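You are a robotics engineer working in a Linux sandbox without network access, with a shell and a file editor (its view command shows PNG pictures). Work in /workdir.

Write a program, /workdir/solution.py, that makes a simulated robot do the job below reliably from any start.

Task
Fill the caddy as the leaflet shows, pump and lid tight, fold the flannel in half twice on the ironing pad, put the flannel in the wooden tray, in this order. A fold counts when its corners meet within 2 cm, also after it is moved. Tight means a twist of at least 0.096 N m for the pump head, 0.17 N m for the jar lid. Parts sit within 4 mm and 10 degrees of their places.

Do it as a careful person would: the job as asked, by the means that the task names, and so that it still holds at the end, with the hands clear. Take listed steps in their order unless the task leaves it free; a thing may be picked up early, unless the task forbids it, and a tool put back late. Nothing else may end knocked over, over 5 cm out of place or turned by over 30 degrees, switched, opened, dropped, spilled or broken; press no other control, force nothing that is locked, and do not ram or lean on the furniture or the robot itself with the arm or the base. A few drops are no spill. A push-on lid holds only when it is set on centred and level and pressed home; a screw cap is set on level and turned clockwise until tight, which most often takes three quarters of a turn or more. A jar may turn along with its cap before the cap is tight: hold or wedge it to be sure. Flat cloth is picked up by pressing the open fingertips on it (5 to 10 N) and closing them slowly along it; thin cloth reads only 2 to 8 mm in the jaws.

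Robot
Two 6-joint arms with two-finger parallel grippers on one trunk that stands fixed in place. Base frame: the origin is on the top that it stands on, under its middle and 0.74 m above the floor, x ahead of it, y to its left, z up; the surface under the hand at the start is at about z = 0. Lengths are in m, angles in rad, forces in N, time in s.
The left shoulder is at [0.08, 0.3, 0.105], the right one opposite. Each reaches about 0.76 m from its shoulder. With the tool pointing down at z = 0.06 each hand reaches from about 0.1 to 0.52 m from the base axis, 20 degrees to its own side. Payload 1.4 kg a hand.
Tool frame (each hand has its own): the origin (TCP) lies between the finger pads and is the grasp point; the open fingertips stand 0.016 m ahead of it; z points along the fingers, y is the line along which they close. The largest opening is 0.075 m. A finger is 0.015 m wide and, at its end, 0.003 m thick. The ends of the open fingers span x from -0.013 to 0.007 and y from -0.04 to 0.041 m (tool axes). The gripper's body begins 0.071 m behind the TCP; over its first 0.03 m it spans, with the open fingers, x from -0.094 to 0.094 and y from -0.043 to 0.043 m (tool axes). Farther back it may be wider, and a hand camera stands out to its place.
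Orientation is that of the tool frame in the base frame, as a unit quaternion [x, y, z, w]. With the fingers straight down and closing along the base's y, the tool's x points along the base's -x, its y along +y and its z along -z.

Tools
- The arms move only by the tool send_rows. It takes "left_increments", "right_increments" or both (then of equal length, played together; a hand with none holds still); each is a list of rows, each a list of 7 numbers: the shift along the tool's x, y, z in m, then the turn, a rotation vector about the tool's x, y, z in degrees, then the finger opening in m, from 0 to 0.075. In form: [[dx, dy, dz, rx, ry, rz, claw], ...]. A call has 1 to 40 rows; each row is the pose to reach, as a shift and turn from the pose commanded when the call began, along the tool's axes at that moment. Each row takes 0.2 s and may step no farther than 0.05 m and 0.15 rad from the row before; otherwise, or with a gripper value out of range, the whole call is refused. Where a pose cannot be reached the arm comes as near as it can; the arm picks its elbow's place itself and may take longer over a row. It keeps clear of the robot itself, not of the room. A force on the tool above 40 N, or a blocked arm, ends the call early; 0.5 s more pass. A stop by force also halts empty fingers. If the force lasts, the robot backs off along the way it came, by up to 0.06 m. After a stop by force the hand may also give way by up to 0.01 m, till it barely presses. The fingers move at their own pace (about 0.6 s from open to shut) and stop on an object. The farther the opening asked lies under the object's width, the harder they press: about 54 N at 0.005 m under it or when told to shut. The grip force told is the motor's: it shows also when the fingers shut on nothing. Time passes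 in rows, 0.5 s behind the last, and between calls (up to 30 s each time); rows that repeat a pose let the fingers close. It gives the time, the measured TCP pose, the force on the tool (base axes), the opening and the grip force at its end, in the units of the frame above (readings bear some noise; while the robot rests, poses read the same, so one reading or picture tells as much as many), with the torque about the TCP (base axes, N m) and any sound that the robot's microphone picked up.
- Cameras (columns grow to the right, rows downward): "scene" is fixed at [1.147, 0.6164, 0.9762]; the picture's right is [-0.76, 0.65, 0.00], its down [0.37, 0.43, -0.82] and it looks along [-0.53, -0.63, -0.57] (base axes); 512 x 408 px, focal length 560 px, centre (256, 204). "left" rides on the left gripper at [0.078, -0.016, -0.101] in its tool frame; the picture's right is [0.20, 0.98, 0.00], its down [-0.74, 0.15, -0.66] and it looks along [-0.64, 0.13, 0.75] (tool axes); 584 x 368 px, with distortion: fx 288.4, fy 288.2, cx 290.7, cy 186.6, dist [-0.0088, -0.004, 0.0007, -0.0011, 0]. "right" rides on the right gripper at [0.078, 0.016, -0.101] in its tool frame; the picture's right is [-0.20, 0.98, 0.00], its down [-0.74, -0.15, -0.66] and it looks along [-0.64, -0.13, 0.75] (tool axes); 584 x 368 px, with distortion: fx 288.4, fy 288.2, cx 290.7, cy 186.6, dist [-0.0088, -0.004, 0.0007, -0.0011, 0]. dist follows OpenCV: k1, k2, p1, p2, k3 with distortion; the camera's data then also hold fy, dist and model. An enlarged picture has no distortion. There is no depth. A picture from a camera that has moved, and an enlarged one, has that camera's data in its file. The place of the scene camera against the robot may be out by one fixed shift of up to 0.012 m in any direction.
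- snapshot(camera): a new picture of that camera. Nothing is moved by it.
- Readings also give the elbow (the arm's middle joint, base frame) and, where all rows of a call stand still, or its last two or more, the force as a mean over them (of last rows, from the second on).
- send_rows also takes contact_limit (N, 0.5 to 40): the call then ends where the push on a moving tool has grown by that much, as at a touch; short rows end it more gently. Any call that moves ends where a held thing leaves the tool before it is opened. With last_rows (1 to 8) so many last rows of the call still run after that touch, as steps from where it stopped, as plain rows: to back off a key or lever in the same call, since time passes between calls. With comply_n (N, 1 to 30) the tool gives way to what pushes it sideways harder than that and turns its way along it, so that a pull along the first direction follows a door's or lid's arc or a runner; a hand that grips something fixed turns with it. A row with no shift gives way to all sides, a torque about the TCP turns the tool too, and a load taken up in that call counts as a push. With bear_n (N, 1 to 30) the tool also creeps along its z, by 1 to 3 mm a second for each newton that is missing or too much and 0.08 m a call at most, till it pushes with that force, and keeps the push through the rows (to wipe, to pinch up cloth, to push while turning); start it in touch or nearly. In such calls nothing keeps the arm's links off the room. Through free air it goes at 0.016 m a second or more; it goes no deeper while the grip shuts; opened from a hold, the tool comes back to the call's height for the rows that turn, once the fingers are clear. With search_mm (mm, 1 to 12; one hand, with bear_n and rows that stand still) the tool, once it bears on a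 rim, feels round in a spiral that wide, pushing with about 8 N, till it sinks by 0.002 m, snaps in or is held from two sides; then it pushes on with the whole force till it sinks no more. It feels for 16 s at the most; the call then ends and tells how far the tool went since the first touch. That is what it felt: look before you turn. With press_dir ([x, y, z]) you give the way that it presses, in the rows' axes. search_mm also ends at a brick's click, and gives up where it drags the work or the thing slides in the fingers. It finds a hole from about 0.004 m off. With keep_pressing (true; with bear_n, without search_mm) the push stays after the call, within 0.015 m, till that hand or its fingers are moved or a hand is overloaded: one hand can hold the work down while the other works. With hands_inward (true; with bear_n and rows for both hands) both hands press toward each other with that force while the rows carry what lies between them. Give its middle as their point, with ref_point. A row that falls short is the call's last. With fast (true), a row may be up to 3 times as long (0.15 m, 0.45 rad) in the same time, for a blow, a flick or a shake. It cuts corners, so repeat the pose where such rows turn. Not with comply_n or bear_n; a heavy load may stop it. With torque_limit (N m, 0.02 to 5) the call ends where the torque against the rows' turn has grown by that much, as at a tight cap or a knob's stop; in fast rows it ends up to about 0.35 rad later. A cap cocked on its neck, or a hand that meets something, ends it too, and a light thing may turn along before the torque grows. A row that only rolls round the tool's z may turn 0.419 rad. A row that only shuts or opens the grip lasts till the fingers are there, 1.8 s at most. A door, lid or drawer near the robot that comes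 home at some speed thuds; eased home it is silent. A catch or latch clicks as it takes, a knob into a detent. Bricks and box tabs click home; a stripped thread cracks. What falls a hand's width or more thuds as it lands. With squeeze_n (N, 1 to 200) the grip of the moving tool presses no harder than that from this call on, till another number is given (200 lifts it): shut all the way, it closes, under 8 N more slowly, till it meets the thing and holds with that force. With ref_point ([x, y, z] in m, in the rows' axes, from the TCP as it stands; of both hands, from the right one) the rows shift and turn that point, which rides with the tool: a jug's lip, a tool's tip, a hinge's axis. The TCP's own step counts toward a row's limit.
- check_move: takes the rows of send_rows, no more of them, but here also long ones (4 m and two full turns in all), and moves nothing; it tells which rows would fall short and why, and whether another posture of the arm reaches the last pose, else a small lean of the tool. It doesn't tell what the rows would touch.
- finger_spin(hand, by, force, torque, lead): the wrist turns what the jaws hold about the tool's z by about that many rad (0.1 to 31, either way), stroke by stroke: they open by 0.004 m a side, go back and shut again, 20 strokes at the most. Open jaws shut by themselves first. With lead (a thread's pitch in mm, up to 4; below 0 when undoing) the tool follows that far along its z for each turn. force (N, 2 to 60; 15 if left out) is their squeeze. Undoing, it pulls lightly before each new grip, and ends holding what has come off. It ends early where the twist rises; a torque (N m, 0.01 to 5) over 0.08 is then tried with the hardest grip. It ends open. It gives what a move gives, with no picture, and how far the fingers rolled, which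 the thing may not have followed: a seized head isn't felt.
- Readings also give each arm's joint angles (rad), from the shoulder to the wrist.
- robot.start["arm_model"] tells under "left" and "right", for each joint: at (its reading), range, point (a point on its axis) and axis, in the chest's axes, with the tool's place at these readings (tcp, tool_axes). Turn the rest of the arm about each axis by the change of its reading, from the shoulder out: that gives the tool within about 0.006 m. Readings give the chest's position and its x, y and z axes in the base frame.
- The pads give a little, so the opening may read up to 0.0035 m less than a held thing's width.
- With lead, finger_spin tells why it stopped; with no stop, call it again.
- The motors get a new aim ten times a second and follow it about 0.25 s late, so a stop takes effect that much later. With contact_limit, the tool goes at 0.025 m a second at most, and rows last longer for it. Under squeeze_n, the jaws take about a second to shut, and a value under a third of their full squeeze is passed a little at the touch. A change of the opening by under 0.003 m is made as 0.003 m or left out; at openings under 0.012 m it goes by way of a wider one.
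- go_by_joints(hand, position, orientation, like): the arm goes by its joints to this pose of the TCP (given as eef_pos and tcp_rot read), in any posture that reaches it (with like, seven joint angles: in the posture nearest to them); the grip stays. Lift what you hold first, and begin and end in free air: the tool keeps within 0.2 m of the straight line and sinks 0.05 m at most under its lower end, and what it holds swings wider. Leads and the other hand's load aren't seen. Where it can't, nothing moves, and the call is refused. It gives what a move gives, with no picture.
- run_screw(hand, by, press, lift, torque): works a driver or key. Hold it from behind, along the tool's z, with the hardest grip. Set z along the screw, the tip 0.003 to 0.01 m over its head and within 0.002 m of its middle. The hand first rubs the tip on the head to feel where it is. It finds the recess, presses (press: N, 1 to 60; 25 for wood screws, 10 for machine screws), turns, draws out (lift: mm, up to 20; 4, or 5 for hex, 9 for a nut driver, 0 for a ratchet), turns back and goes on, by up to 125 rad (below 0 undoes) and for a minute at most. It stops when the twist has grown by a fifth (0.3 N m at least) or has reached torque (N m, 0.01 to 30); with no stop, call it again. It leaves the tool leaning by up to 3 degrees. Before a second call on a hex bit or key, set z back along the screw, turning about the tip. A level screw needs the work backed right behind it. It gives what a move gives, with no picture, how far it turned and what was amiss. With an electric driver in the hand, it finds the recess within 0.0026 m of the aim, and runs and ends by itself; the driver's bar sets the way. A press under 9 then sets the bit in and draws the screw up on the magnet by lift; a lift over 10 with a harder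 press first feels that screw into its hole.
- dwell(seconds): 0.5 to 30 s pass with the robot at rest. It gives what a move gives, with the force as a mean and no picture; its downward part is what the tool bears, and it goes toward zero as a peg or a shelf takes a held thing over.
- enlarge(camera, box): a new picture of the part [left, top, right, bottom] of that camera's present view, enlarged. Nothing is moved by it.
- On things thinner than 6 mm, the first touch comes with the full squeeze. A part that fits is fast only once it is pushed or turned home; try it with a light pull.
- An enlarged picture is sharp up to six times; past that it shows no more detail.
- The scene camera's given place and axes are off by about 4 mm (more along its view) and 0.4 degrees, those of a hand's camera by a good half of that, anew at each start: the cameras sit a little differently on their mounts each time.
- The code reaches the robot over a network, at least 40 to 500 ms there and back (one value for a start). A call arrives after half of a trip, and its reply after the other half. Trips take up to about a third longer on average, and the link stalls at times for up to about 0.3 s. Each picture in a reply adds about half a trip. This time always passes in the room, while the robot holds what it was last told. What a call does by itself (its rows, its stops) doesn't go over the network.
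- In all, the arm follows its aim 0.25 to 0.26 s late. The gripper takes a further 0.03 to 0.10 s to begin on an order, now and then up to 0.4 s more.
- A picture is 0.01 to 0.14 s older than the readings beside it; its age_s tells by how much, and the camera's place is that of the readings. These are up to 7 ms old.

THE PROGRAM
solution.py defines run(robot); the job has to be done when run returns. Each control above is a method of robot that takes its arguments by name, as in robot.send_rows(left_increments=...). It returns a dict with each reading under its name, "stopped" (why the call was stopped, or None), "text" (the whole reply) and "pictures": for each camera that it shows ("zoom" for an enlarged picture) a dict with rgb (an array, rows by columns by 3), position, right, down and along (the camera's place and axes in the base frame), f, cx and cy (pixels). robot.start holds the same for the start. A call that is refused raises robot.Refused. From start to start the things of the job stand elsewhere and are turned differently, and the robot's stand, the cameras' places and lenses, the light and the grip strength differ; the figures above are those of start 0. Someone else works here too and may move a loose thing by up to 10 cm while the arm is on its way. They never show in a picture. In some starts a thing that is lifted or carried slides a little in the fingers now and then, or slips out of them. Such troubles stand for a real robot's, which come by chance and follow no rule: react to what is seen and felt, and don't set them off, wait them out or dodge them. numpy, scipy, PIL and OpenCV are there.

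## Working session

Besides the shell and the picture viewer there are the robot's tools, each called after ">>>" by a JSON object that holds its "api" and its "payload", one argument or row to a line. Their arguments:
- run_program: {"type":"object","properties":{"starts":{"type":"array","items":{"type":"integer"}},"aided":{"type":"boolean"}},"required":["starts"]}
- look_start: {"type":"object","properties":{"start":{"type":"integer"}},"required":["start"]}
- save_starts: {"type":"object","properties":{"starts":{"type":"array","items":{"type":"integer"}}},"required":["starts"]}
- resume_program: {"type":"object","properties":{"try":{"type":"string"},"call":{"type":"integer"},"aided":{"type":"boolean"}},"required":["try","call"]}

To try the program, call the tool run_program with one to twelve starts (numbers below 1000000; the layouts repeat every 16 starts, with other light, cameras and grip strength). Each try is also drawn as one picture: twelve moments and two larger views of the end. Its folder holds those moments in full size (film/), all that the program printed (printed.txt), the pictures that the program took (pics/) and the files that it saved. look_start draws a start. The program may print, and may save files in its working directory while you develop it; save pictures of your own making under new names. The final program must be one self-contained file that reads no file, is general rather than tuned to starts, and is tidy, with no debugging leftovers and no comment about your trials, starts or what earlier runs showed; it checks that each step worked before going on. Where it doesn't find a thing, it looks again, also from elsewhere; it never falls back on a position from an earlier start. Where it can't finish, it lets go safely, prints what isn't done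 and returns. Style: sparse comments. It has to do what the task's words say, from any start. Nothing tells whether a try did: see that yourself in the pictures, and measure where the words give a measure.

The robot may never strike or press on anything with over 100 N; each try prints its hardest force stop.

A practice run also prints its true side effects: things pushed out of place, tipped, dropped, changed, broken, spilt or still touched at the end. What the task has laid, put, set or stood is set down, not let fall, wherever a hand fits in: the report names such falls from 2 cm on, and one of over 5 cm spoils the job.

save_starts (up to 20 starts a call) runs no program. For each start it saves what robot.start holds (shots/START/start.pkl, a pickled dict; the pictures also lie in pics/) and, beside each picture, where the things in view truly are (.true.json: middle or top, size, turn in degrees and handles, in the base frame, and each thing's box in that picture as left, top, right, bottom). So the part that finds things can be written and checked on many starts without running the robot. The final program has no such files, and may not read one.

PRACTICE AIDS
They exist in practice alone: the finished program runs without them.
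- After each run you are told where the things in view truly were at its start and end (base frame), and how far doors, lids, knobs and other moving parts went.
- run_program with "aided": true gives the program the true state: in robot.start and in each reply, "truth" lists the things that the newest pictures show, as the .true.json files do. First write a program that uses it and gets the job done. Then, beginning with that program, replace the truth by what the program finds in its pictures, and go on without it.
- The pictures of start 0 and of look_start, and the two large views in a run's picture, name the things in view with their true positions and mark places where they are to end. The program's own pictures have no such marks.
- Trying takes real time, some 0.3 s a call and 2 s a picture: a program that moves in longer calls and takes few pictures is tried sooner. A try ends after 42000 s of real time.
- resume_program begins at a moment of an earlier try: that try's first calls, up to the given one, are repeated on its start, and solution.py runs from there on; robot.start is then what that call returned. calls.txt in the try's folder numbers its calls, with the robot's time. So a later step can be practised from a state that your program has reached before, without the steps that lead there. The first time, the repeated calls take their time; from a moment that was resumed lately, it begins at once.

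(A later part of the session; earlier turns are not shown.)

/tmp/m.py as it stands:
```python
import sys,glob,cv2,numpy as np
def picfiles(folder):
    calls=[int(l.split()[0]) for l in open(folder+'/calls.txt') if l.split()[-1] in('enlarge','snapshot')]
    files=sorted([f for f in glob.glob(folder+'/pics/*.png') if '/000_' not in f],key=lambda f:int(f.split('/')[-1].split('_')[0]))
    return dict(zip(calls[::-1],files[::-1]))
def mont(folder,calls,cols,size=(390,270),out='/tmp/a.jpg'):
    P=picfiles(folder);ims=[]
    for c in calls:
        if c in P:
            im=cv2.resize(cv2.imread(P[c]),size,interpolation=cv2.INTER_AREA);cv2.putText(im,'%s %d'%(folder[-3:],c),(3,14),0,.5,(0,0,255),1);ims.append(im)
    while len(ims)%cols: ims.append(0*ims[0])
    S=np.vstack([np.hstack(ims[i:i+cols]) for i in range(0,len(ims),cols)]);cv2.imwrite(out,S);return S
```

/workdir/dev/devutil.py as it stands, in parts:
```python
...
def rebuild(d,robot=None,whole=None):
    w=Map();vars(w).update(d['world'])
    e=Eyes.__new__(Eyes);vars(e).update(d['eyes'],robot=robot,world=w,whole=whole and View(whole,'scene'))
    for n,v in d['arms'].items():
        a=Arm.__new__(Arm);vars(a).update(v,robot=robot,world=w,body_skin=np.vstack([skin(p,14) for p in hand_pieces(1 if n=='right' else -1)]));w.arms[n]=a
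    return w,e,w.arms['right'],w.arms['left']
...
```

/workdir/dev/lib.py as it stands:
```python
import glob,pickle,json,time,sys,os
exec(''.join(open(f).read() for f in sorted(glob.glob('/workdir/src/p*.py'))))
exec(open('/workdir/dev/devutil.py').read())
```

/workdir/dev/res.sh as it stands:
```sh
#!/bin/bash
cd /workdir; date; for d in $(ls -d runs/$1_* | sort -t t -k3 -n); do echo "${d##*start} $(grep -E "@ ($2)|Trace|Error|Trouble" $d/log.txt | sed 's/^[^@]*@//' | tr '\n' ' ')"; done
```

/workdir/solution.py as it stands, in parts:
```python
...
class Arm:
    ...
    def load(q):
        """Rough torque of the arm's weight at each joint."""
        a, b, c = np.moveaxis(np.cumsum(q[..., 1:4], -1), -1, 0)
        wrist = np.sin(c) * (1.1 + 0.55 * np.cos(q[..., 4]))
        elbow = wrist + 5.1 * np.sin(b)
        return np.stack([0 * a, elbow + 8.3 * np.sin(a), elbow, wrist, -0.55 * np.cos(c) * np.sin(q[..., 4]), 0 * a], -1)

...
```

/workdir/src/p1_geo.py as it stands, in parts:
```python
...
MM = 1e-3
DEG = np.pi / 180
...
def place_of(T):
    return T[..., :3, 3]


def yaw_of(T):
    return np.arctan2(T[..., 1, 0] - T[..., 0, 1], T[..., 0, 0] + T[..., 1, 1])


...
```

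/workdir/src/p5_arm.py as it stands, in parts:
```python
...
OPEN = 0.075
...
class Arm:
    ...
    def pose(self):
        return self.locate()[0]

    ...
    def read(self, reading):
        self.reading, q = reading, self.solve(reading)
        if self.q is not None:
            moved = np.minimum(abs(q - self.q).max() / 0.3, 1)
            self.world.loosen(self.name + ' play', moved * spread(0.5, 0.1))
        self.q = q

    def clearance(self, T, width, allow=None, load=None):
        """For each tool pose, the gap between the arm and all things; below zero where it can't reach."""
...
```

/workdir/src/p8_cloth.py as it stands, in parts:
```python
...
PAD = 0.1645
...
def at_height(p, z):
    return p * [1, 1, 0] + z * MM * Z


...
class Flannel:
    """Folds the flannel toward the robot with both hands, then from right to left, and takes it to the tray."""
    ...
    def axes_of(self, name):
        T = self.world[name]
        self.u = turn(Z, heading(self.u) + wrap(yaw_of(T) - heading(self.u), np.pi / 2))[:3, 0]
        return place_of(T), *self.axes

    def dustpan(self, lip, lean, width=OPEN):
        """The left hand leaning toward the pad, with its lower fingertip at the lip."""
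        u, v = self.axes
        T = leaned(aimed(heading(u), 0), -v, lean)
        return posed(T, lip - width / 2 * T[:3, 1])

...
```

>>> {"api": "run_program", "payload": {
  "starts": [400,403,411,308],
  "aided": true
}}

```text
start 400: the program did not end by itself; ended at 254 s after 146 calls; force stops 0; side effects: none; picture: runs/057_start400/film.png
truly, at the start (base frame, m): dispenser bottle middle [0.331, -0.718, 0.049], turned 115.0 degrees; hand cream jar middle [0.336, -0.536, 0.021], turned 95.0 degrees; tealight holder middle [0.423, -0.653, 0.017], turned 89.0 degrees; red tealight middle [0.422, -0.572, 0.008], turned 62.0 degrees; amber glass shade middle [0.423, -0.491, 0.028], turned 89.0 degrees; soap dish middle [0.496, -0.669, 0.008], turned -173.0 degrees; slatted soap rest middle [0.335, -0.472, 0.008], turned 90.0 degrees; honey soap middle [0.495, -0.511, 0.011], turned 171.0 degrees; pump head middle [0.351, -0.62, 0.051], turned 95.0 degrees; jar lid middle [0.415, -0.771, 0.007], turned 91.0 degrees; flannel middle [0.324, -0.249, 0.025], its own corners [[0.48, -0.384, 0.026], [0.459, -0.103, 0.027], [0.176, -0.119, 0.025], [0.197, -0.4, 0.025]], 100% lying open; ironing pad top [0.325, -0.25, 0.022], turned 92.0 degrees; wooden tray top [0.231, 0.061, 0.005], turned 82.0 degrees; bamboo caddy middle [0.23, -0.615, 0.009], turned 90.0 degrees; caddy leaflet middle [0.059, -0.654, 0.133], turned 90.0 degrees; pump block middle [0.344, -0.621, 0.027], turned 95.0 degrees
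truly, at the end (base frame, m): dispenser bottle middle [0.331, -0.718, 0.049], turned 115.0 degrees; hand cream jar middle [0.336, -0.536, 0.021], turned 95.0 degrees; tealight holder middle [0.423, -0.653, 0.017], turned 89.0 degrees; red tealight middle [0.422, -0.572, 0.008], turned 62.0 degrees; amber glass shade middle [0.423, -0.491, 0.028], turned 89.0 degrees; soap dish middle [0.496, -0.669, 0.008], turned -173.0 degrees; slatted soap rest middle [0.335, -0.472, 0.008], turned 90.0 degrees; honey soap middle [0.495, -0.511, 0.011], turned 171.0 degrees; pump head middle [0.351, -0.62, 0.051], turned 95.0 degrees; jar lid middle [0.415, -0.771, 0.007], turned 91.0 degrees; flannel middle [0.243, 0.082, 0.022], its own corners [[0.2, 0.15, 0.008], [0.194, 0.145, 0.018], [0.192, 0.147, 0.008], [0.199, 0.15, 0.026]], 25% lying open; ironing pad top [0.325, -0.252, 0.022], turned 92.0 degrees; wooden tray top [0.234, 0.045, 0.005], turned 82.0 degrees; wooden tray middle [0.234, 0.045, 0.015], turned 82.0 degrees; ironing pad middle [0.325, -0.252, 0.011], turned 92.0 degrees; bamboo caddy middle [0.23, -0.615, 0.009], turned 90.0 degrees
solution.py:2367: RuntimeWarning: invalid value encountered in power
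  im=(255*(im/255.)**0.8).astype(np.uint8)
solution.py:2367: RuntimeWarning: invalid value encountered in cast
  im=(255*(im/255.)**0.8).astype(np.uint8)

start 403: the program did not end by itself; ended at 258 s after 131 calls; force stops 0; side effects: none; picture: runs/057_start403/film.png
truly, at the start (base frame, m): dispenser bottle middle [0.351, -0.719, 0.049], turned 86.0 degrees; hand cream jar middle [0.326, -0.539, 0.021], turned 94.0 degrees; tealight holder middle [0.42, -0.645, 0.017], turned 90.0 degrees; red tealight middle [0.42, -0.585, 0.008], turned 90.0 degrees; amber glass shade middle [0.429, -0.517, 0.028], turned 86.0 degrees; soap dish middle [0.497, -0.669, 0.008], turned 178.0 degrees; slatted soap rest middle [0.345, -0.467, 0.008], turned 88.0 degrees; honey soap middle [0.505, -0.552, 0.011], turned 168.0 degrees; pump head middle [0.342, -0.618, 0.051], turned 81.0 degrees; jar lid middle [0.448, -0.753, 0.007], turned 89.0 degrees; flannel middle [0.293, -0.262, 0.025], its own corners [[0.444, -0.402, 0.026], [0.434, -0.121, 0.027], [0.15, -0.127, 0.025], [0.16, -0.408, 0.025]], 100% lying open; ironing pad top [0.294, -0.263, 0.022], turned 90.0 degrees; wooden tray top [0.255, 0.064, 0.005], turned 81.0 degrees; bamboo caddy middle [0.23, -0.615, 0.009], turned 90.0 degrees; pump block middle [0.336, -0.617, 0.027], turned 81.0 degrees; caddy leaflet middle [-0.015, -0.64, 0.133], turned 81.0 degrees
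truly, at the end (base frame, m): dispenser bottle middle [0.351, -0.719, 0.049], turned 86.0 degrees; hand cream jar middle [0.326, -0.539, 0.021], turned 94.0 degrees; tealight holder middle [0.42, -0.645, 0.017], turned 90.0 degrees; red tealight middle [0.42, -0.585, 0.008], turned 90.0 degrees; amber glass shade middle [0.429, -0.517, 0.028], turned 86.0 degrees; soap dish middle [0.497, -0.669, 0.008], turned 178.0 degrees; slatted soap rest middle [0.345, -0.467, 0.008], turned 88.0 degrees; honey soap middle [0.505, -0.552, 0.011], turned 168.0 degrees; pump head middle [0.342, -0.618, 0.051], turned 81.0 degrees; jar lid middle [0.448, -0.753, 0.007], turned 89.0 degrees; flannel middle [0.267, 0.101, 0.02], its own corners [[0.217, 0.178, 0.02], [0.213, 0.173, 0.019], [0.212, 0.169, 0.008], [0.219, 0.17, 0.041]], 26% lying open; ironing pad top [0.294, -0.264, 0.022], turned 90.0 degrees; wooden tray top [0.256, 0.071, 0.005], turned 80.0 degrees; wooden tray middle [0.256, 0.071, 0.015], turned 80.0 degrees; ironing pad middle [0.294, -0.264, 0.011], turned 90.0 degrees; bamboo caddy middle [0.23, -0.615, 0.009], turned 90.0 degrees
solution.py:2367: RuntimeWarning: invalid value encountered in power
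  im=(255*(im/255.)**0.8).astype(np.uint8)
solution.py:2367: RuntimeWarning: invalid value encountered in cast
  im=(255*(im/255.)**0.8).astype(np.uint8)

start 411: the program did not end by itself; ended at 243 s after 130 calls; force stops 0; side effects: none; picture: runs/057_start411/film.png
truly, at the start (base frame, m): dispenser bottle middle [0.325, -0.72, 0.049], turned 103.0 degrees; hand cream jar middle [0.332, -0.559, 0.021], turned 92.0 degrees; tealight holder middle [0.42, -0.645, 0.017], turned 90.0 degrees; red tealight middle [0.42, -0.585, 0.008], turned 90.0 degrees; amber glass shade middle [0.428, -0.519, 0.028], turned 86.0 degrees; soap dish middle [0.499, -0.674, 0.008], turned 168.0 degrees; slatted soap rest middle [0.342, -0.484, 0.008], turned 73.0 degrees; honey soap middle [0.509, -0.532, 0.011], turned 176.0 degrees; pump head middle [0.33, -0.64, 0.051], turned 94.0 degrees; jar lid middle [0.413, -0.727, 0.007], turned 91.0 degrees; flannel middle [0.331, -0.239, 0.025], its own corners [[0.479, -0.384, 0.026], [0.476, -0.102, 0.027], [0.192, -0.101, 0.025], [0.195, -0.382, 0.025]], 100% lying open; ironing pad top [0.332, -0.241, 0.022], turned 88.0 degrees; wooden tray top [0.266, 0.085, 0.005], turned 79.0 degrees; bamboo caddy middle [0.23, -0.615, 0.009], turned 90.0 degrees; caddy leaflet middle [0.048, -0.641, 0.133], turned 92.0 degrees; pump block middle [0.324, -0.641, 0.027], turned 94.0 degrees
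truly, at the end (base frame, m): dispenser bottle middle [0.325, -0.72, 0.049], turned 103.0 degrees; hand cream jar middle [0.332, -0.559, 0.021], turned 92.0 degrees; tealight holder middle [0.42, -0.645, 0.017], turned 90.0 degrees; red tealight middle [0.42, -0.585, 0.008], turned 90.0 degrees; amber glass shade middle [0.428, -0.519, 0.028], turned 86.0 degrees; soap dish middle [0.499, -0.674, 0.008], turned 168.0 degrees; slatted soap rest middle [0.342, -0.484, 0.008], turned 73.0 degrees; honey soap middle [0.509, -0.532, 0.011], turned 176.0 degrees; pump head middle [0.33, -0.64, 0.051], turned 94.0 degrees; jar lid middle [0.413, -0.727, 0.007], turned 91.0 degrees; flannel middle [0.281, 0.116, 0.019], its own corners [[0.232, 0.192, 0.025], [0.233, 0.192, 0.019], [0.23, 0.191, 0.008], [0.237, 0.189, 0.031]], 26% lying open; ironing pad top [0.332, -0.241, 0.022], turned 88.0 degrees; wooden tray top [0.266, 0.086, 0.005], turned 79.0 degrees; wooden tray middle [0.266, 0.086, 0.015], turned 79.0 degrees; ironing pad middle [0.332, -0.241, 0.011], turned 88.0 degrees; bamboo caddy middle [0.23, -0.615, 0.009], turned 90.0 degrees
solution.py:2367: RuntimeWarning: invalid value encountered in power
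  im=(255*(im/255.)**0.8).astype(np.uint8)
solution.py:2367: RuntimeWarning: invalid value encountered in cast
  im=(255*(im/255.)**0.8).astype(np.uint8)

start 308: the program did not end by itself; ended at 210 s after 130 calls; force stops 0; side effects: none; picture: runs/057_start308/film.png
truly, at the start (base frame, m): dispenser bottle middle [0.33, -0.739, 0.049], turned 98.0 degrees; hand cream jar middle [0.321, -0.55, 0.021], turned 84.0 degrees; tealight holder middle [0.414, -0.646, 0.017], turned 94.0 degrees; red tealight middle [0.411, -0.562, 0.008], turned 96.0 degrees; amber glass shade middle [0.42, -0.48, 0.028], turned 79.0 degrees; soap dish middle [0.501, -0.695, 0.008], turned 161.0 degrees; slatted soap rest middle [0.335, -0.472, 0.008], turned 90.0 degrees; honey soap middle [0.505, -0.492, 0.011], turned -162.0 degrees; pump head middle [0.339, -0.631, 0.051], turned 87.0 degrees; jar lid middle [0.413, -0.769, 0.007], turned 82.0 degrees; flannel middle [0.31, -0.254, 0.025], its own corners [[0.457, -0.399, 0.026], [0.455, -0.118, 0.027], [0.172, -0.114, 0.025], [0.173, -0.396, 0.025]], 100% lying open; ironing pad top [0.311, -0.255, 0.022], turned 88.0 degrees; wooden tray top [0.363, 0.072, 0.005], turned 78.0 degrees; bamboo caddy middle [0.23, -0.615, 0.009], turned 90.0 degrees; caddy leaflet middle [0.022, -0.671, 0.133], turned 99.0 degrees; pump block middle [0.333, -0.63, 0.027], turned 87.0 degrees
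truly, at the end (base frame, m): dispenser bottle middle [0.33, -0.739, 0.049], turned 98.0 degrees; hand cream jar middle [0.321, -0.55, 0.021], turned 84.0 degrees; tealight holder middle [0.414, -0.646, 0.017], turned 94.0 degrees; red tealight middle [0.411, -0.562, 0.008], turned 96.0 degrees; amber glass shade middle [0.42, -0.48, 0.028], turned 79.0 degrees; soap dish middle [0.501, -0.695, 0.008], turned 161.0 degrees; slatted soap rest middle [0.335, -0.472, 0.008], turned 90.0 degrees; honey soap middle [0.505, -0.492, 0.011], turned -162.0 degrees; pump head middle [0.339, -0.631, 0.051], turned 87.0 degrees; jar lid middle [0.413, -0.769, 0.007], turned 82.0 degrees; flannel middle [0.372, 0.105, 0.02], its own corners [[0.329, 0.185, 0.018], [0.324, 0.175, 0.024], [0.328, 0.176, 0.008], [0.333, 0.18, 0.041]], 26% lying open; ironing pad top [0.311, -0.255, 0.022], turned 88.0 degrees; wooden tray top [0.364, 0.076, 0.005], turned 77.0 degrees; wooden tray middle [0.364, 0.076, 0.015], turned 77.0 degrees; ironing pad middle [0.311, -0.255, 0.011], turned 88.0 degrees; bamboo caddy middle [0.23, -0.615, 0.009], turned 90.0 degrees
solution.py:2367: RuntimeWarning: invalid value encountered in power
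  im=(255*(im/255.)**0.8).astype(np.uint8)
solution.py:2367: RuntimeWarning: invalid value encountered in cast
  im=(255*(im/255.)**0.8).astype(np.uint8)
```

```bash
cd /workdir; dev/res.sh 057 'F1|SEC|TO_|PU|OV|SH|PK|dr|!!'; ls -l --time-style=full-iso runs/057_*/log.txt runs/057_*/solution.py; python - <<'E'
import pickle,cv2,numpy as np
rows=[]
for k in '012':
    rows.append(np.hstack([cv2.resize(pickle.load(open(f'/workdir/runs/057_start{s}/peek_{k}.pkl','rb'))['rgb'][:,:,::-1],(480,302),interpolation=cv2.INTER_AREA) for s in (400,403,411,308)]))
cv2.imwrite('/tmp/a.jpg',np.vstack(rows))
E
```

```text
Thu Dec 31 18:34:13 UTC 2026
308  F1 [[6,-9],[3,7]]  SEC [[0,6],[-5,12],[0,-14],[5,-3]] **26**  OV 24  PU [13,7,33,22] z [24,38,39,47] 26  SH l49 w9.4 [-2,-13,41]  TO_ [[-1,9],[-4,8],[0,-15],[4,-2]] **25**  PK0 [[-56,80],[-60,79],[-56,99],[-52,91]] 21  dr-18 z25>23 d10  PK1 [[-57,82],[-60,81],[-56,99],[-52,92]] 18  dr35 z22>22 d9  PK2 [[-56,90],[-60,88],[-57,99],[-52,95]] 11 
400  F1 [[2,-12],[-8,6]]  SEC [[1,8],[4,9],[-3,-13],[-2,-4]] **23**  OV 6  OV 6  OV 5  OV 5  PU [-4,-4,9,2] z [25,31,37,43] 14  SH l35 w10.3 [4,-15,29]  TO_ [[-2,11],[1,6],[1,-10],[0,-8]] **21**  PK0 [[-56,88],[-53,90],[-49,99],[-50,99]] 13  dr-18 z23>24 d9  PK1 [[-56,90],[-54,91],[-49,99],[-50,99]] 12  dr35 z22>23 d9  PK2 [[-56,95],[-54,93],[-49,99],[-50,99]] 9 
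403  F1 [[7,-19],[-5,-6]]  SEC [[-4,8],[-2,4],[1,-12],[4,1]] **20**  OV 25  PU [10,13,28,16] z [24,36,35,52] 18  SH l49 w9.4 [-3,-11,39]  TO_ [[-2,9],[-2,3],[2,-14],[3,1]] **23**  PK0 [[-60,81],[-60,87],[-55,99],[-54,89]] 19  dr35 z22>23 d9  PK1 [[-61,89],[-60,93],[-55,99],[-53,91]] 11  dr-18 z26>24 d13  PK2 [[-60,89],[-60,93],[-57,99],[-53,91]] 10 
411  F1 [[6,-13],[-8,3]]  SEC [[-3,3],[2,3],[-1,-11],[2,6]] **17**  OV 21  PU [13,13,27,10] z [24,32,39,50] 17  SH l41 w9.6 [-4,-16,41]  TO_ [[-2,3],[1,-3],[0,-8],[2,8]] **16**  PK0 [[-55,95],[-52,98],[-53,98],[-50,92]] 6  dr35 z22>21 d10  PK1 [[-55,97],[-52,98],[-53,98],[-48,95]] 7  dr-18 z23>23 d10  PK2 [[-55,97],[-52,98],[-53,98],[-47,96]] 7 
-rw-r--r-- 1 agent agent  16505 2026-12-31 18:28:41.468133130 +0000 runs/057_start308/log.txt
-rw-r--r-- 1 agent agent 130858 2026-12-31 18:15:41.022647292 +0000 runs/057_start308/solution.py
-rw-r--r-- 1 agent agent  15284 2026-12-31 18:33:11.350109569 +0000 runs/057_start400/log.txt
-rw-r--r-- 1 agent agent 130858 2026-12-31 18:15:42.678955597 +0000 runs/057_start400/solution.py
-rw-r--r-- 1 agent agent  17157 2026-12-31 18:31:59.355572380 +0000 runs/057_start403/log.txt
-rw-r--r-- 1 agent agent 130858 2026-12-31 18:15:40.618678433 +0000 runs/057_start403/solution.py
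-rw-r--r-- 1 agent agent  16621 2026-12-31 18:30:44.308159852 +0000 runs/057_start411/log.txt
-rw-r--r-- 1 agent agent 130858 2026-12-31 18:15:40.542486699 +0000 runs/057_start411/solution.py
```

View /tmp/a.jpg

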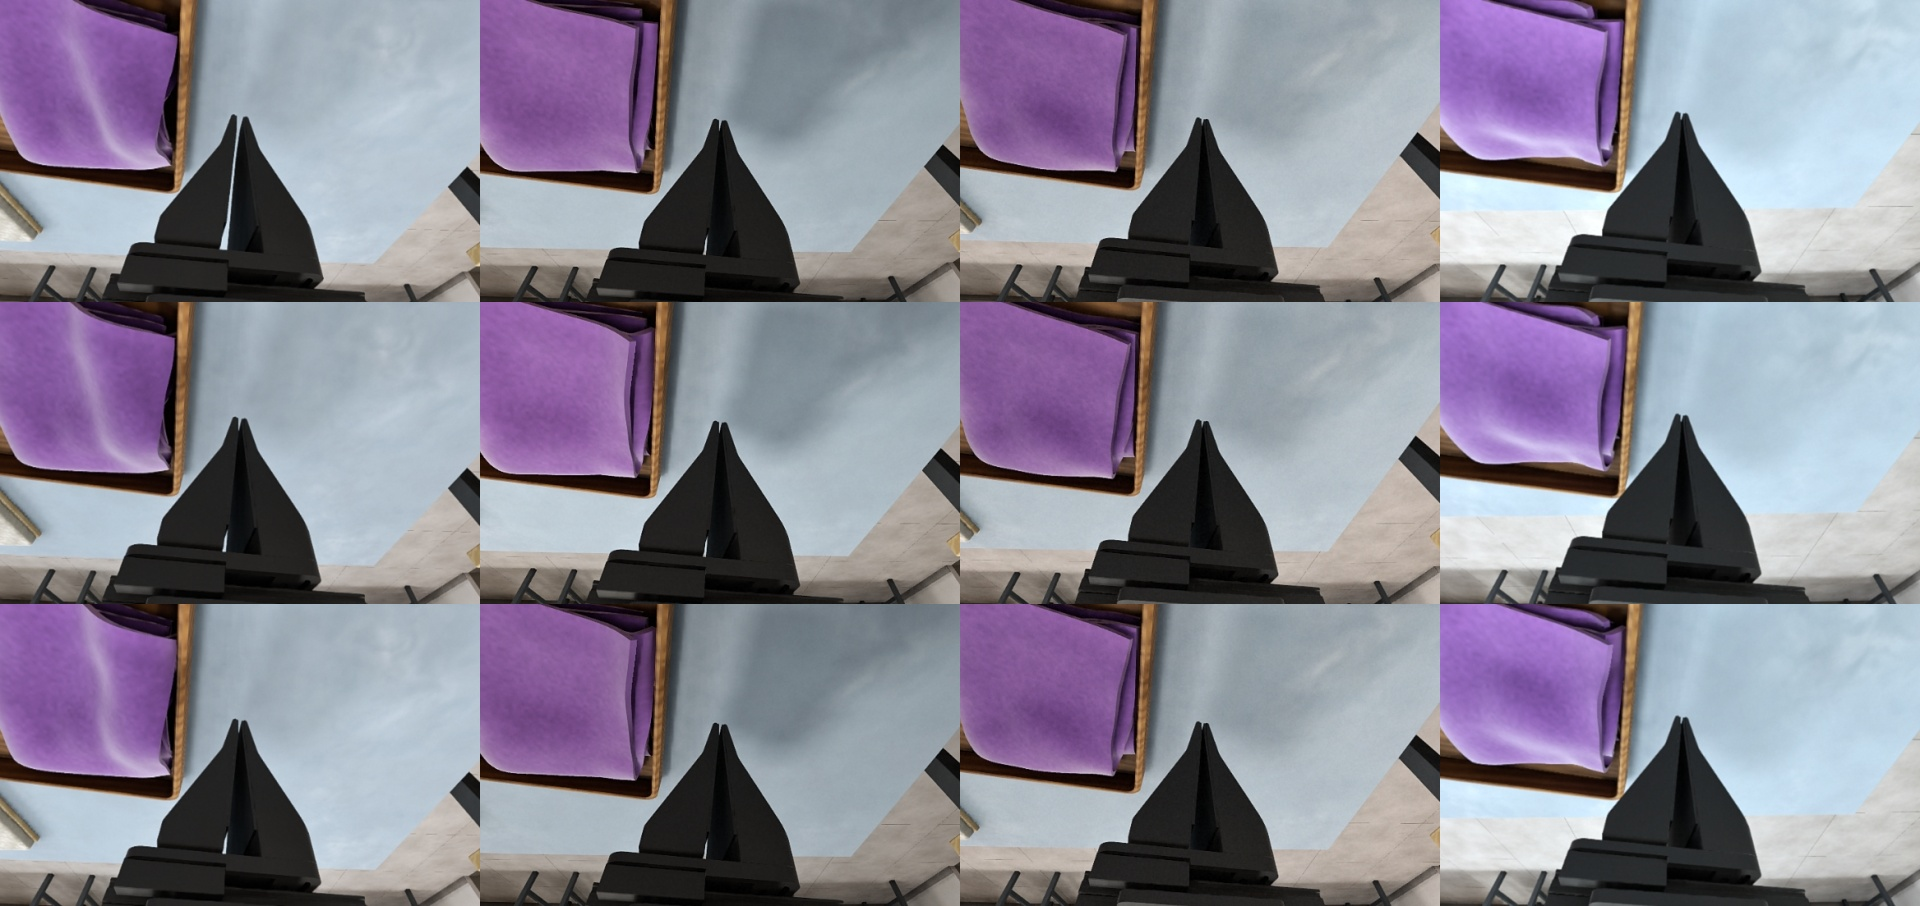

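```bash
cd /workdir; python - <<'E'
import glob,os,time
for r in range(36,58):
    ds=glob.glob('runs/%03d_*'%r)
    if not ds: continue
    t0=min(os.path.getmtime(d+'/solution.py') for d in ds)
    st=sorted(round((os.path.getmtime(d+'/solution.py')-t0)/60) for d in ds)
    e=sorted(round((os.path.getmtime(d+'/calls.txt')-t0)/60) for d in ds if os.path.exists(d+'/calls.txt'))
    n=[sum(1 for _ in open(d+'/calls.txt')) for d in ds]
    print(r,time.strftime('%H:%M',time.gmtime(t0)),len(ds),'calls',sum(n)//len(n),'starts',st[-1],'ends',e)
E
grep -n "to_tray" -A45 runs/057_start400/log.txt | cut -c1-200 | head -70
```

```text
36 07:31 10 calls 690 starts 1 ends [-29976932, -29976932, -29976932, -29976932, -29976932, -29976932, -29976932, -29976932, -29976932, -29976932]
37 09:33 3 calls 122 starts 0 ends [-29977054, -29977054, -29977054]
38 09:55 8 calls 1904 starts 2 ends [-29977076, -29977076, -29977076, -29977076, -29977076, -29977076, -29977076, -29977076]
39 21:04 12 calls 173 starts 1 ends [-29977745, -29977745, -29977745, -29977745, -29977745, -29977745, -29977745, -29977745, -29977745, -29977745, -29977745, -29977745]
40 22:10 12 calls 122 starts 1 ends [-29977810, -29977810, -29977810, -29977810, -29977810, -29977810, -29977810, -29977810, -29977810, -29977810, -29977810, -29977810]
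41 22:41 12 calls 122 starts 1 ends [-29977841, -29977841, -29977841, -29977841, -29977841, -29977841, -29977841, -29977841, -29977841, -29977841, -29977841, -29977841]
42 23:06 12 calls 662 starts 0 ends [-29977866, -29977866, -29977866, -29977866, -29977866, -29977866, -29977866, -29977866, -29977866, -29977866, -29977866, -29977866]
43 01:05 12 calls 165 starts 1 ends [-29977985, -29977985, -29977985, -29977985, -29977985, -29977985, -29977985, -29977985, -29977985, -29977985, -29977985, -29977985]
44 01:29 12 calls 540 starts 0 ends [-29978009, -29978009, -29978009, -29978009, -29978009, -29978009, -29978009, -29978009, -29978009, -29978009, -29978009, -29978009]
45 02:50 12 calls 664 starts 1 ends [-29978091, -29978091, -29978091, -29978091, -29978091, -29978091, -29978091, -29978091, -29978091, -29978091, -29978091, -29978091]
46 04:18 12 calls 71 starts 2 ends [-29978179, -29978179, -29978179, -29978179, -29978179, -29978179, -29978179, -29978179, -29978179, -29978179, -29978179, -29978179]
47 07:12 12 calls 82 starts 1 ends [-29978353, -29978353, -29978353, -29978353, -29978353, -29978353, -29978353, -29978353, -29978353, -29978353, -29978353, -29978353]
48 07:31 12 calls 661 starts 1 ends [-29978371, -29978371, -29978371, -29978371, -29978371, -29978371, -29978371, -29978371, -29978371, -29978371, -29978371, -29978371]
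49 11:23 3 calls 129 starts 0 ends [-29978603, -29978603, -29978603]
50 11:48 12 calls 127 starts 2 ends [-29978629, -29978629, -29978629, -29978629, -29978629, -29978629, -29978629, -29978629, -29978629, -29978629, -29978629, -29978629]
51 12:58 12 calls 120 starts 0 ends [-29978698, -29978698, -29978698, -29978698, -29978698, -29978698, -29978698, -29978698, -29978698, -29978698, -29978698, -29978698]
52 13:24 12 calls 591 starts 1 ends [-29978725, -29978725, -29978725, -29978725, -29978725, -29978725, -29978725, -29978725, -29978725, -29978725, -29978725, -29978725]
56 16:42 12 calls 647 starts 0 ends [-29978923, -29978923, -29978923, -29978923, -29978923, -29978923, -29978923, -29978923, -29978923, -29978923, -29978923, -29978923]
57 18:15 4 calls 134 starts 0 ends [-29979016, -29979016, -29979016, -29979016]
86:[82 146] > to_tray
87-[83 153]    send_rows 14 {} l p[275.2 -60.8  98.3] F[ 2.1 -0.6  1.1] M[ 0.01  0.01 -0.07] w74.9 g0  
88-[85 153] look#17 cpu 2.1  pad9 tra9 dis6 res9 hol9 tea8 jar7 soa4 sha7 fin10 || cad9 pad10 tra9 lea10 res10 tea8 jar7 soa10 blo9 sha7 pum9 ERR holder[ 3  1 -1] dish[2 1 0] soap[ 2 -1  0]
89-[86 159]    send_rows 8 {} l p[ 274.8 -100.3   73.6] F[-0.7  4.1  4.2] M[ 0.18  0.04 -0.03] w74.9 g0  
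90-[87 160]    send_rows 2 {} l p[ 275.4 -101.5   72.2] F[-0.7  5.5 12.7] M[ 0.5  -0.01  0.1 ] w74.6 g0  
91-[88 162]    send_rows 5 {} l p[ 278.9 -115.    64.4] F[-1.   6.5 14. ] M[ 0.57 -0.05 -0.01] w74.4 g0  
92-[89 163]    send_rows 2 {} l p[ 278.8 -114.7   63.7] F[ 0.8  5.7 15.1] M[ 0.55  0.08 -0.11] w74.4 g0  
93-[90 164]    send_rows 2 {} l p[ 278.5 -114.3   63.3] F[ 1.3  4.1 17.2] M[ 0.59  0.07 -0.08] w74.2 g0  
94-[91 164] @ OV 6
95-[92 167]    send_rows 11 {} r p[ 305.7 -241.    81.2] F[-2.9 -0.7 -1.5] M[-0.02 -0.01  0.07] w74.9 g0  
96-[94 167] look#18 cpu 0.2  pad10 fin10 || cad9 pad9 tra8 res10 tea8 jar7 soa10 blo9 sha7 pum9 ERR holder[ 3  1 -1] soap[ 2 -1  0]
97-[95 170]    send_rows 7 {} r p[ 308.8 -239.5   40.8] F[-0.9  0.  -0.8] M[ 0.01  0.01 -0.03] w74.9 g0  
98-[96 171]    send_rows 1 {} r p[ 308.5 -240.1   41.5] F[-2.9 -0.6  0.4] M[-0.02 -0.03 -0.01] w74.9 g0  
99-[97 172]    send_rows 1 {} r p[ 308.  -242.8   39.8] F[-1.7  1.4  0.7] M[-0.02 -0.05 -0.03] w74.9 g0  
100-[98 174]    send_rows 7 {} r p[ 309.1 -206.    40.6] F[ 0.8 -0.5 -0.1] M[-0.02  0.01  0.06] w74.9 g0  
101-[99 174] @ OV 6
102-[100 176]    send_rows 2 {} r p[ 308.6 -198.3   41. ] F[ 1.5 -0.5 -0.2] M[-0.02  0.02  0.04] w74.9 g0  
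103-[101 176] @ OV 5
104-[102 178]    send_rows 2 {} r p[ 308.7 -189.    40.6] F[ 1.3 -1.1  0. ] M[0.   0.01 0.06] w74.9 g0  
105-[103 178] @ OV 5
106-[104 179]    send_rows 2 {} r p[ 307.7 -180.2   41.1] F[ 0.3 -0.1 -0.7] M[0.   0.01 0.04] w74.9 g0  
107-[105 182]    send_rows 8 {} r p[ 306.1 -233.9  102.1] F[-3.   1.8 -1.4] M[ 0.   -0.04  0.02] w74.9 g0  
108-[106 182] @ PU [-4,-4,9,2] z [25,31,37,43] 14
109-[107 184]    send_rows 9 {'squeeze_n': 40} l p[277.8 -96.7  47.6] F[ 1.4 -0.3 10. ] M[-0.11 -0.09 -0.03] w13.2 g17  
110-[108 186]    send_rows 2 {'squeeze_n': 40} l p[277.7 -97.1  49.5] F[ 2.4 -1.  11.2] M[ 0.03 -0.1   0.1 ] w10.3 g30  
111-[108 186] @ SH l35 w10.3 [4,-15,29]
112-[109 189]    send_rows 11 {} r p[ 197.6 -345.   141.8] F[ 1.  -0.3  2.4] M[ 0.03  0.01 -0.08] w74.9 g0  
113-[110 191]    send_rows 3 {} l p[274.9 -88.3  55.1] F[ 1.7 -2.5  2.7] M[-0.14 -0.04 -0.04] w9.4 g29  
114-[111 194]    send_rows 14 {} l p[198.4  48.4 170.3] F[ 1.2  0.2 -1.6] M[ 0.1  -0.02  0.01] w8.4 g31  
115-[112 194] look#19 cpu 1.2 MOVED ['tray'] cad10 pad9 tra9 lea10 res9 jar7 sha3 ERR holder[ 2  1 -1]
116-[113 200]    send_rows 18 {} l p[214.8 101.   41.1] F[-0.4  0.2  3.2] M[0.15 0.06 0.05] w8.4 g29  
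117-[114 202]    send_rows 3 {} l p[214.1 100.2  43.6] F[ 1.1 -1.3  1.8] M[0.11 0.03 0.  ] w40.3 g0  
118-[115 204]    send_rows 7 {} l p[212.9 139.3 107.8] F[-0.4 -0.8 -1.6] M[0.04 0.01 0.05] w40.3 g0  
119-[116 207]    send_rows 10 {} l p[245.7 300.  144.2] F[-3.1 -1.3 -3.4] M[-0.01 -0.08  0.08] w40.3 g0  
120-[118 207] look#20 cpu 2.3  cad9 pad10 lea9 lid4 dis7 res9 hol7 tea8 jar6 soa6 blo9 sha6 pum7 fin10 || cad9 pad9 tra9 lea10 bot8 lid9 dis7 res9 hol9 tea7 jar8 soa8 blo9 sha8 pum8 ERR holder[ 2  1 -
121:[120 207] # to_tray [[190,130,15],[187,114,13],[184,110,8],[188,128,26]]
122-[120 207] @ TO_ [[-2,11],[1,6],[1,-10],[0,-8]] **21**
123-[120 207] CKPT 120 
124-[120 207] > square
125-[121 214]    send_rows 13 {} l p[202.1 -38.9  77.5] F[-0.6  1.   0.1] M[ 0.03  0.02 -0.03] w3.6 g0  
126-[123 214] look#21 cpu 0.8  pad8 tra9 || pad9 tra10 ERR holder[ 2  1 -1] soap[ 2 -1  0]
127-[124 218]    send_rows 6 {} l p[202.3 -40.8  58.1] F[-1.8  2.9 -1.2] M[-0.07  0.02  0.02] w3.6 g0  
128-[124 218]    stroke0 miss [3.6 1.7 1.2]
129-[125 219]    send_rows 6 {} l p[199.  -43.8  32.5] F[-0.1 -0.9  0.3] M[ 0.03  0.08 -0.06] w3.6 g0  
130-[125 219]    stroke miss [ 0.5 -0.7  2.7]
131-[126 222]    send_rows 10 {} l p[210.7  13.6  28.4] F[ 0.9 -2.2  0.3] M[0.02 0.   0.02] w3.6 g0  
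132-[127 225]    send_rows 10 {} l p[205.4  -0.7  82.1] F[ 2.4 -1.8 -0.5] M[-0.04  0.    0.01] w3.6 g0  
133-[128 227]    send_rows 8 {} l p[230.8 189.7  88.7] F[ 0.4 -1.5 -0.7] M[-0.02  0.01 -0.01] w3.6 g0  
134-[130 227] look#22 cpu 0.9  pad10 tra9 || cad9 pad9 tra9 lea10 res10 ERR holder[ 2  1 -1]
135-[130 227] @ PK0 [[-56,88],[-53,90],[-49,99],[-50,99]] 13
136-[131 231]    send_rows 7 {} l p[198.7  34.   81. ] F[-1.5  3.5 -0.1] M[ 0.03  0.01 -0.01] w3.6 g0  
137-[132 233]    send_rows 6 {} l p[198.4  30.5  71.5] F[-0.2  0.3  1. ] M[-0.02  0.03 -0.06] w3.6 g0  
138-[132 233]    stroke0 miss [0.7 0.3 1.9]
139-[133 236]    send_rows 6 {} l p[197.2  28.6  42.9] F[ 0.6 -0.1  1. ] M[ 0.01 -0.03 -0.02] w1.9 g0  
140-[133 236]    stroke miss [-0.4 -1.   0.4]
141-[134 237]    send_rows 4 {} l p[200.5  37.7  43. ] F[ 1.  -1.9 -0.5] M[0.   0.   0.02] w1.9 g0  
142-[135 239]    send_rows 4 {} l p[199.1  43.6  75.8] F[-2.3  1.6 -1.5] M[-0.05 -0.03  0.06] w1.9 g0  
143-[135 239] @ dr-18 z23>24 d9
144-[136 241]    send_rows 7 {} l p[230.8 190.6  87.2] F[ 0.7 -0.6  0.6] M[-0.07 -0.02  0.01] w1.9 g0  
145-[138 241] look#23 cpu 0.9  pad9 tra9 || cad9 pad10 tra9 lea10 res10 ERR holder[ 2  1 -1]
146-[138 241] @ PK1 [[-56,90],[-54,91],[-49,99],[-50,99]] 12
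147-[139 245]    send_rows 6 {} l p[205.9  87.6  80. ] F[-0.5  0.6  0.1] M[ 0.07 -0.04 -0.02] w1.9 g0  
148-[140 247]    send_rows 6 {} l p[206.4  84.9  71.3] F[0.3 0.8 1.2] M[0.04 0.06 0.01] w1.9 g0  
149-[140 247]    stroke0 miss [0.4 1.4 2.5]
150-[141 248]    send_rows 6 {} l p[206.8  81.8  40.4] F[-0.1  0.6  2.5] M[-0.02  0.   -0.05] w1.9 g0  
151-[141 248]    stroke miss [ 1.1 -1.   0.8]
152-[142 250]    send_rows 4 {} l p[208.7  91.1  41.3] F[ 0.  -1.6  0.3] M[ 0.01 -0.01  0.  ] w1.9 g0  
153-[143 252]    send_rows 4 {} l p[205.8  96.7  75.9] F[-4.1  1.8 -1.3] M[ 0.   -0.05  0.09] w1.9 g0  
154-[143 252] @ dr35 z22>23 d9
155-[144 254]    send_rows 5 {} l p[232.5 190.1  85. ] F[ 0.1 -1.  -0.7] M[-0.05  0.02  0.06] w1.9 g0  
```

```bash
cd /workdir; cat > /tmp/w.py <<'E'
exec(open('/workdir/dev/lib.py').read())
exec(open('/tmp/m.py').read())
f='runs/057_start400'
d=pickle.load(open(f+'/look017.pkl','rb'));w,e,R,L=rebuild(d['state'])
F=Flannel(w,e,R,L);pad,u,v=F.axes_of('pad');print(pad,u,place_of(w['tray']),yaw_of(w['tray'])/DEG,L.tip,L.reading[:3,3],L.pose[:3,3])
mid=L.tip
lip=lambda out,z:at_height(mid+((pad-mid)@v+PAD+out*MM)*v,z)
for z in (38,30,25,20,14):
    print(z,(L.clearance(np.array([F.dustpan(lip(o,z),35) for o in range(42,4,-4)]),OPEN,{'pad':1})*1000).round())
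for du in (-20,0,20,40,60):
    print('du',du,(L.clearance(np.array([F.dustpan(lip(o,14)+du*MM*u,35) for o in range(26,4,-4)]),OPEN,{'pad':1})*1000).round())
mont(f,[81,82,84,85,91,94,99,105,112],3,(600,380))
print({c:p[-12:] for c,p in picfiles(f).items() if 80<c<113})
E
python /tmp/w.py
```

```text
[ 0.3271 -0.249   0.    ] [0.9994 0.0338 0.    ] [0.232  0.0627 0.    ] -8.563930652534824 [ 0.2778 -0.067   0.0792] [ 0.276  -0.061   0.0988] [ 0.2764 -0.058   0.0923]
38 [10. 10. 10. 10. 11. 13. 16. 18. 21. 22.]
30 [ 4.  2.  2.  2.  5.  7. 10. 12. 15. 18.]
25 [ 2. -1. -2. -1.  1.  4.  6.  9. 11. 14.]
20 [ 2. -2. -2. -2. -1. -0.  2.  5.  7. 10.]
14 [ 2. -2. -2. -2. -2. -2. -1.  1.  3.  5.]
du -20 [-2. -1.  1.  2.  5.  7.]
du 0 [-2. -2. -1.  1.  3.  5.]
du 20 [-2. -2. -2. -1.  1.  3.]
du 40 [-2. -2. -2. -1.  0.  3.]
du 60 [7. 7. 8. 8. 9. 9.]
{112: '135_zoom.png', 106: '128_left.png', 103: '125_left.png', 101: '122_left.png', 99: '120_left.png', 94: '115_zoom.png', 93: '14_right.png', 91: '111_left.png', 85: '104_zoom.png', 84: '103_left.png', 82: '101_zoom.png', 81: '100_zoom.png'}
```

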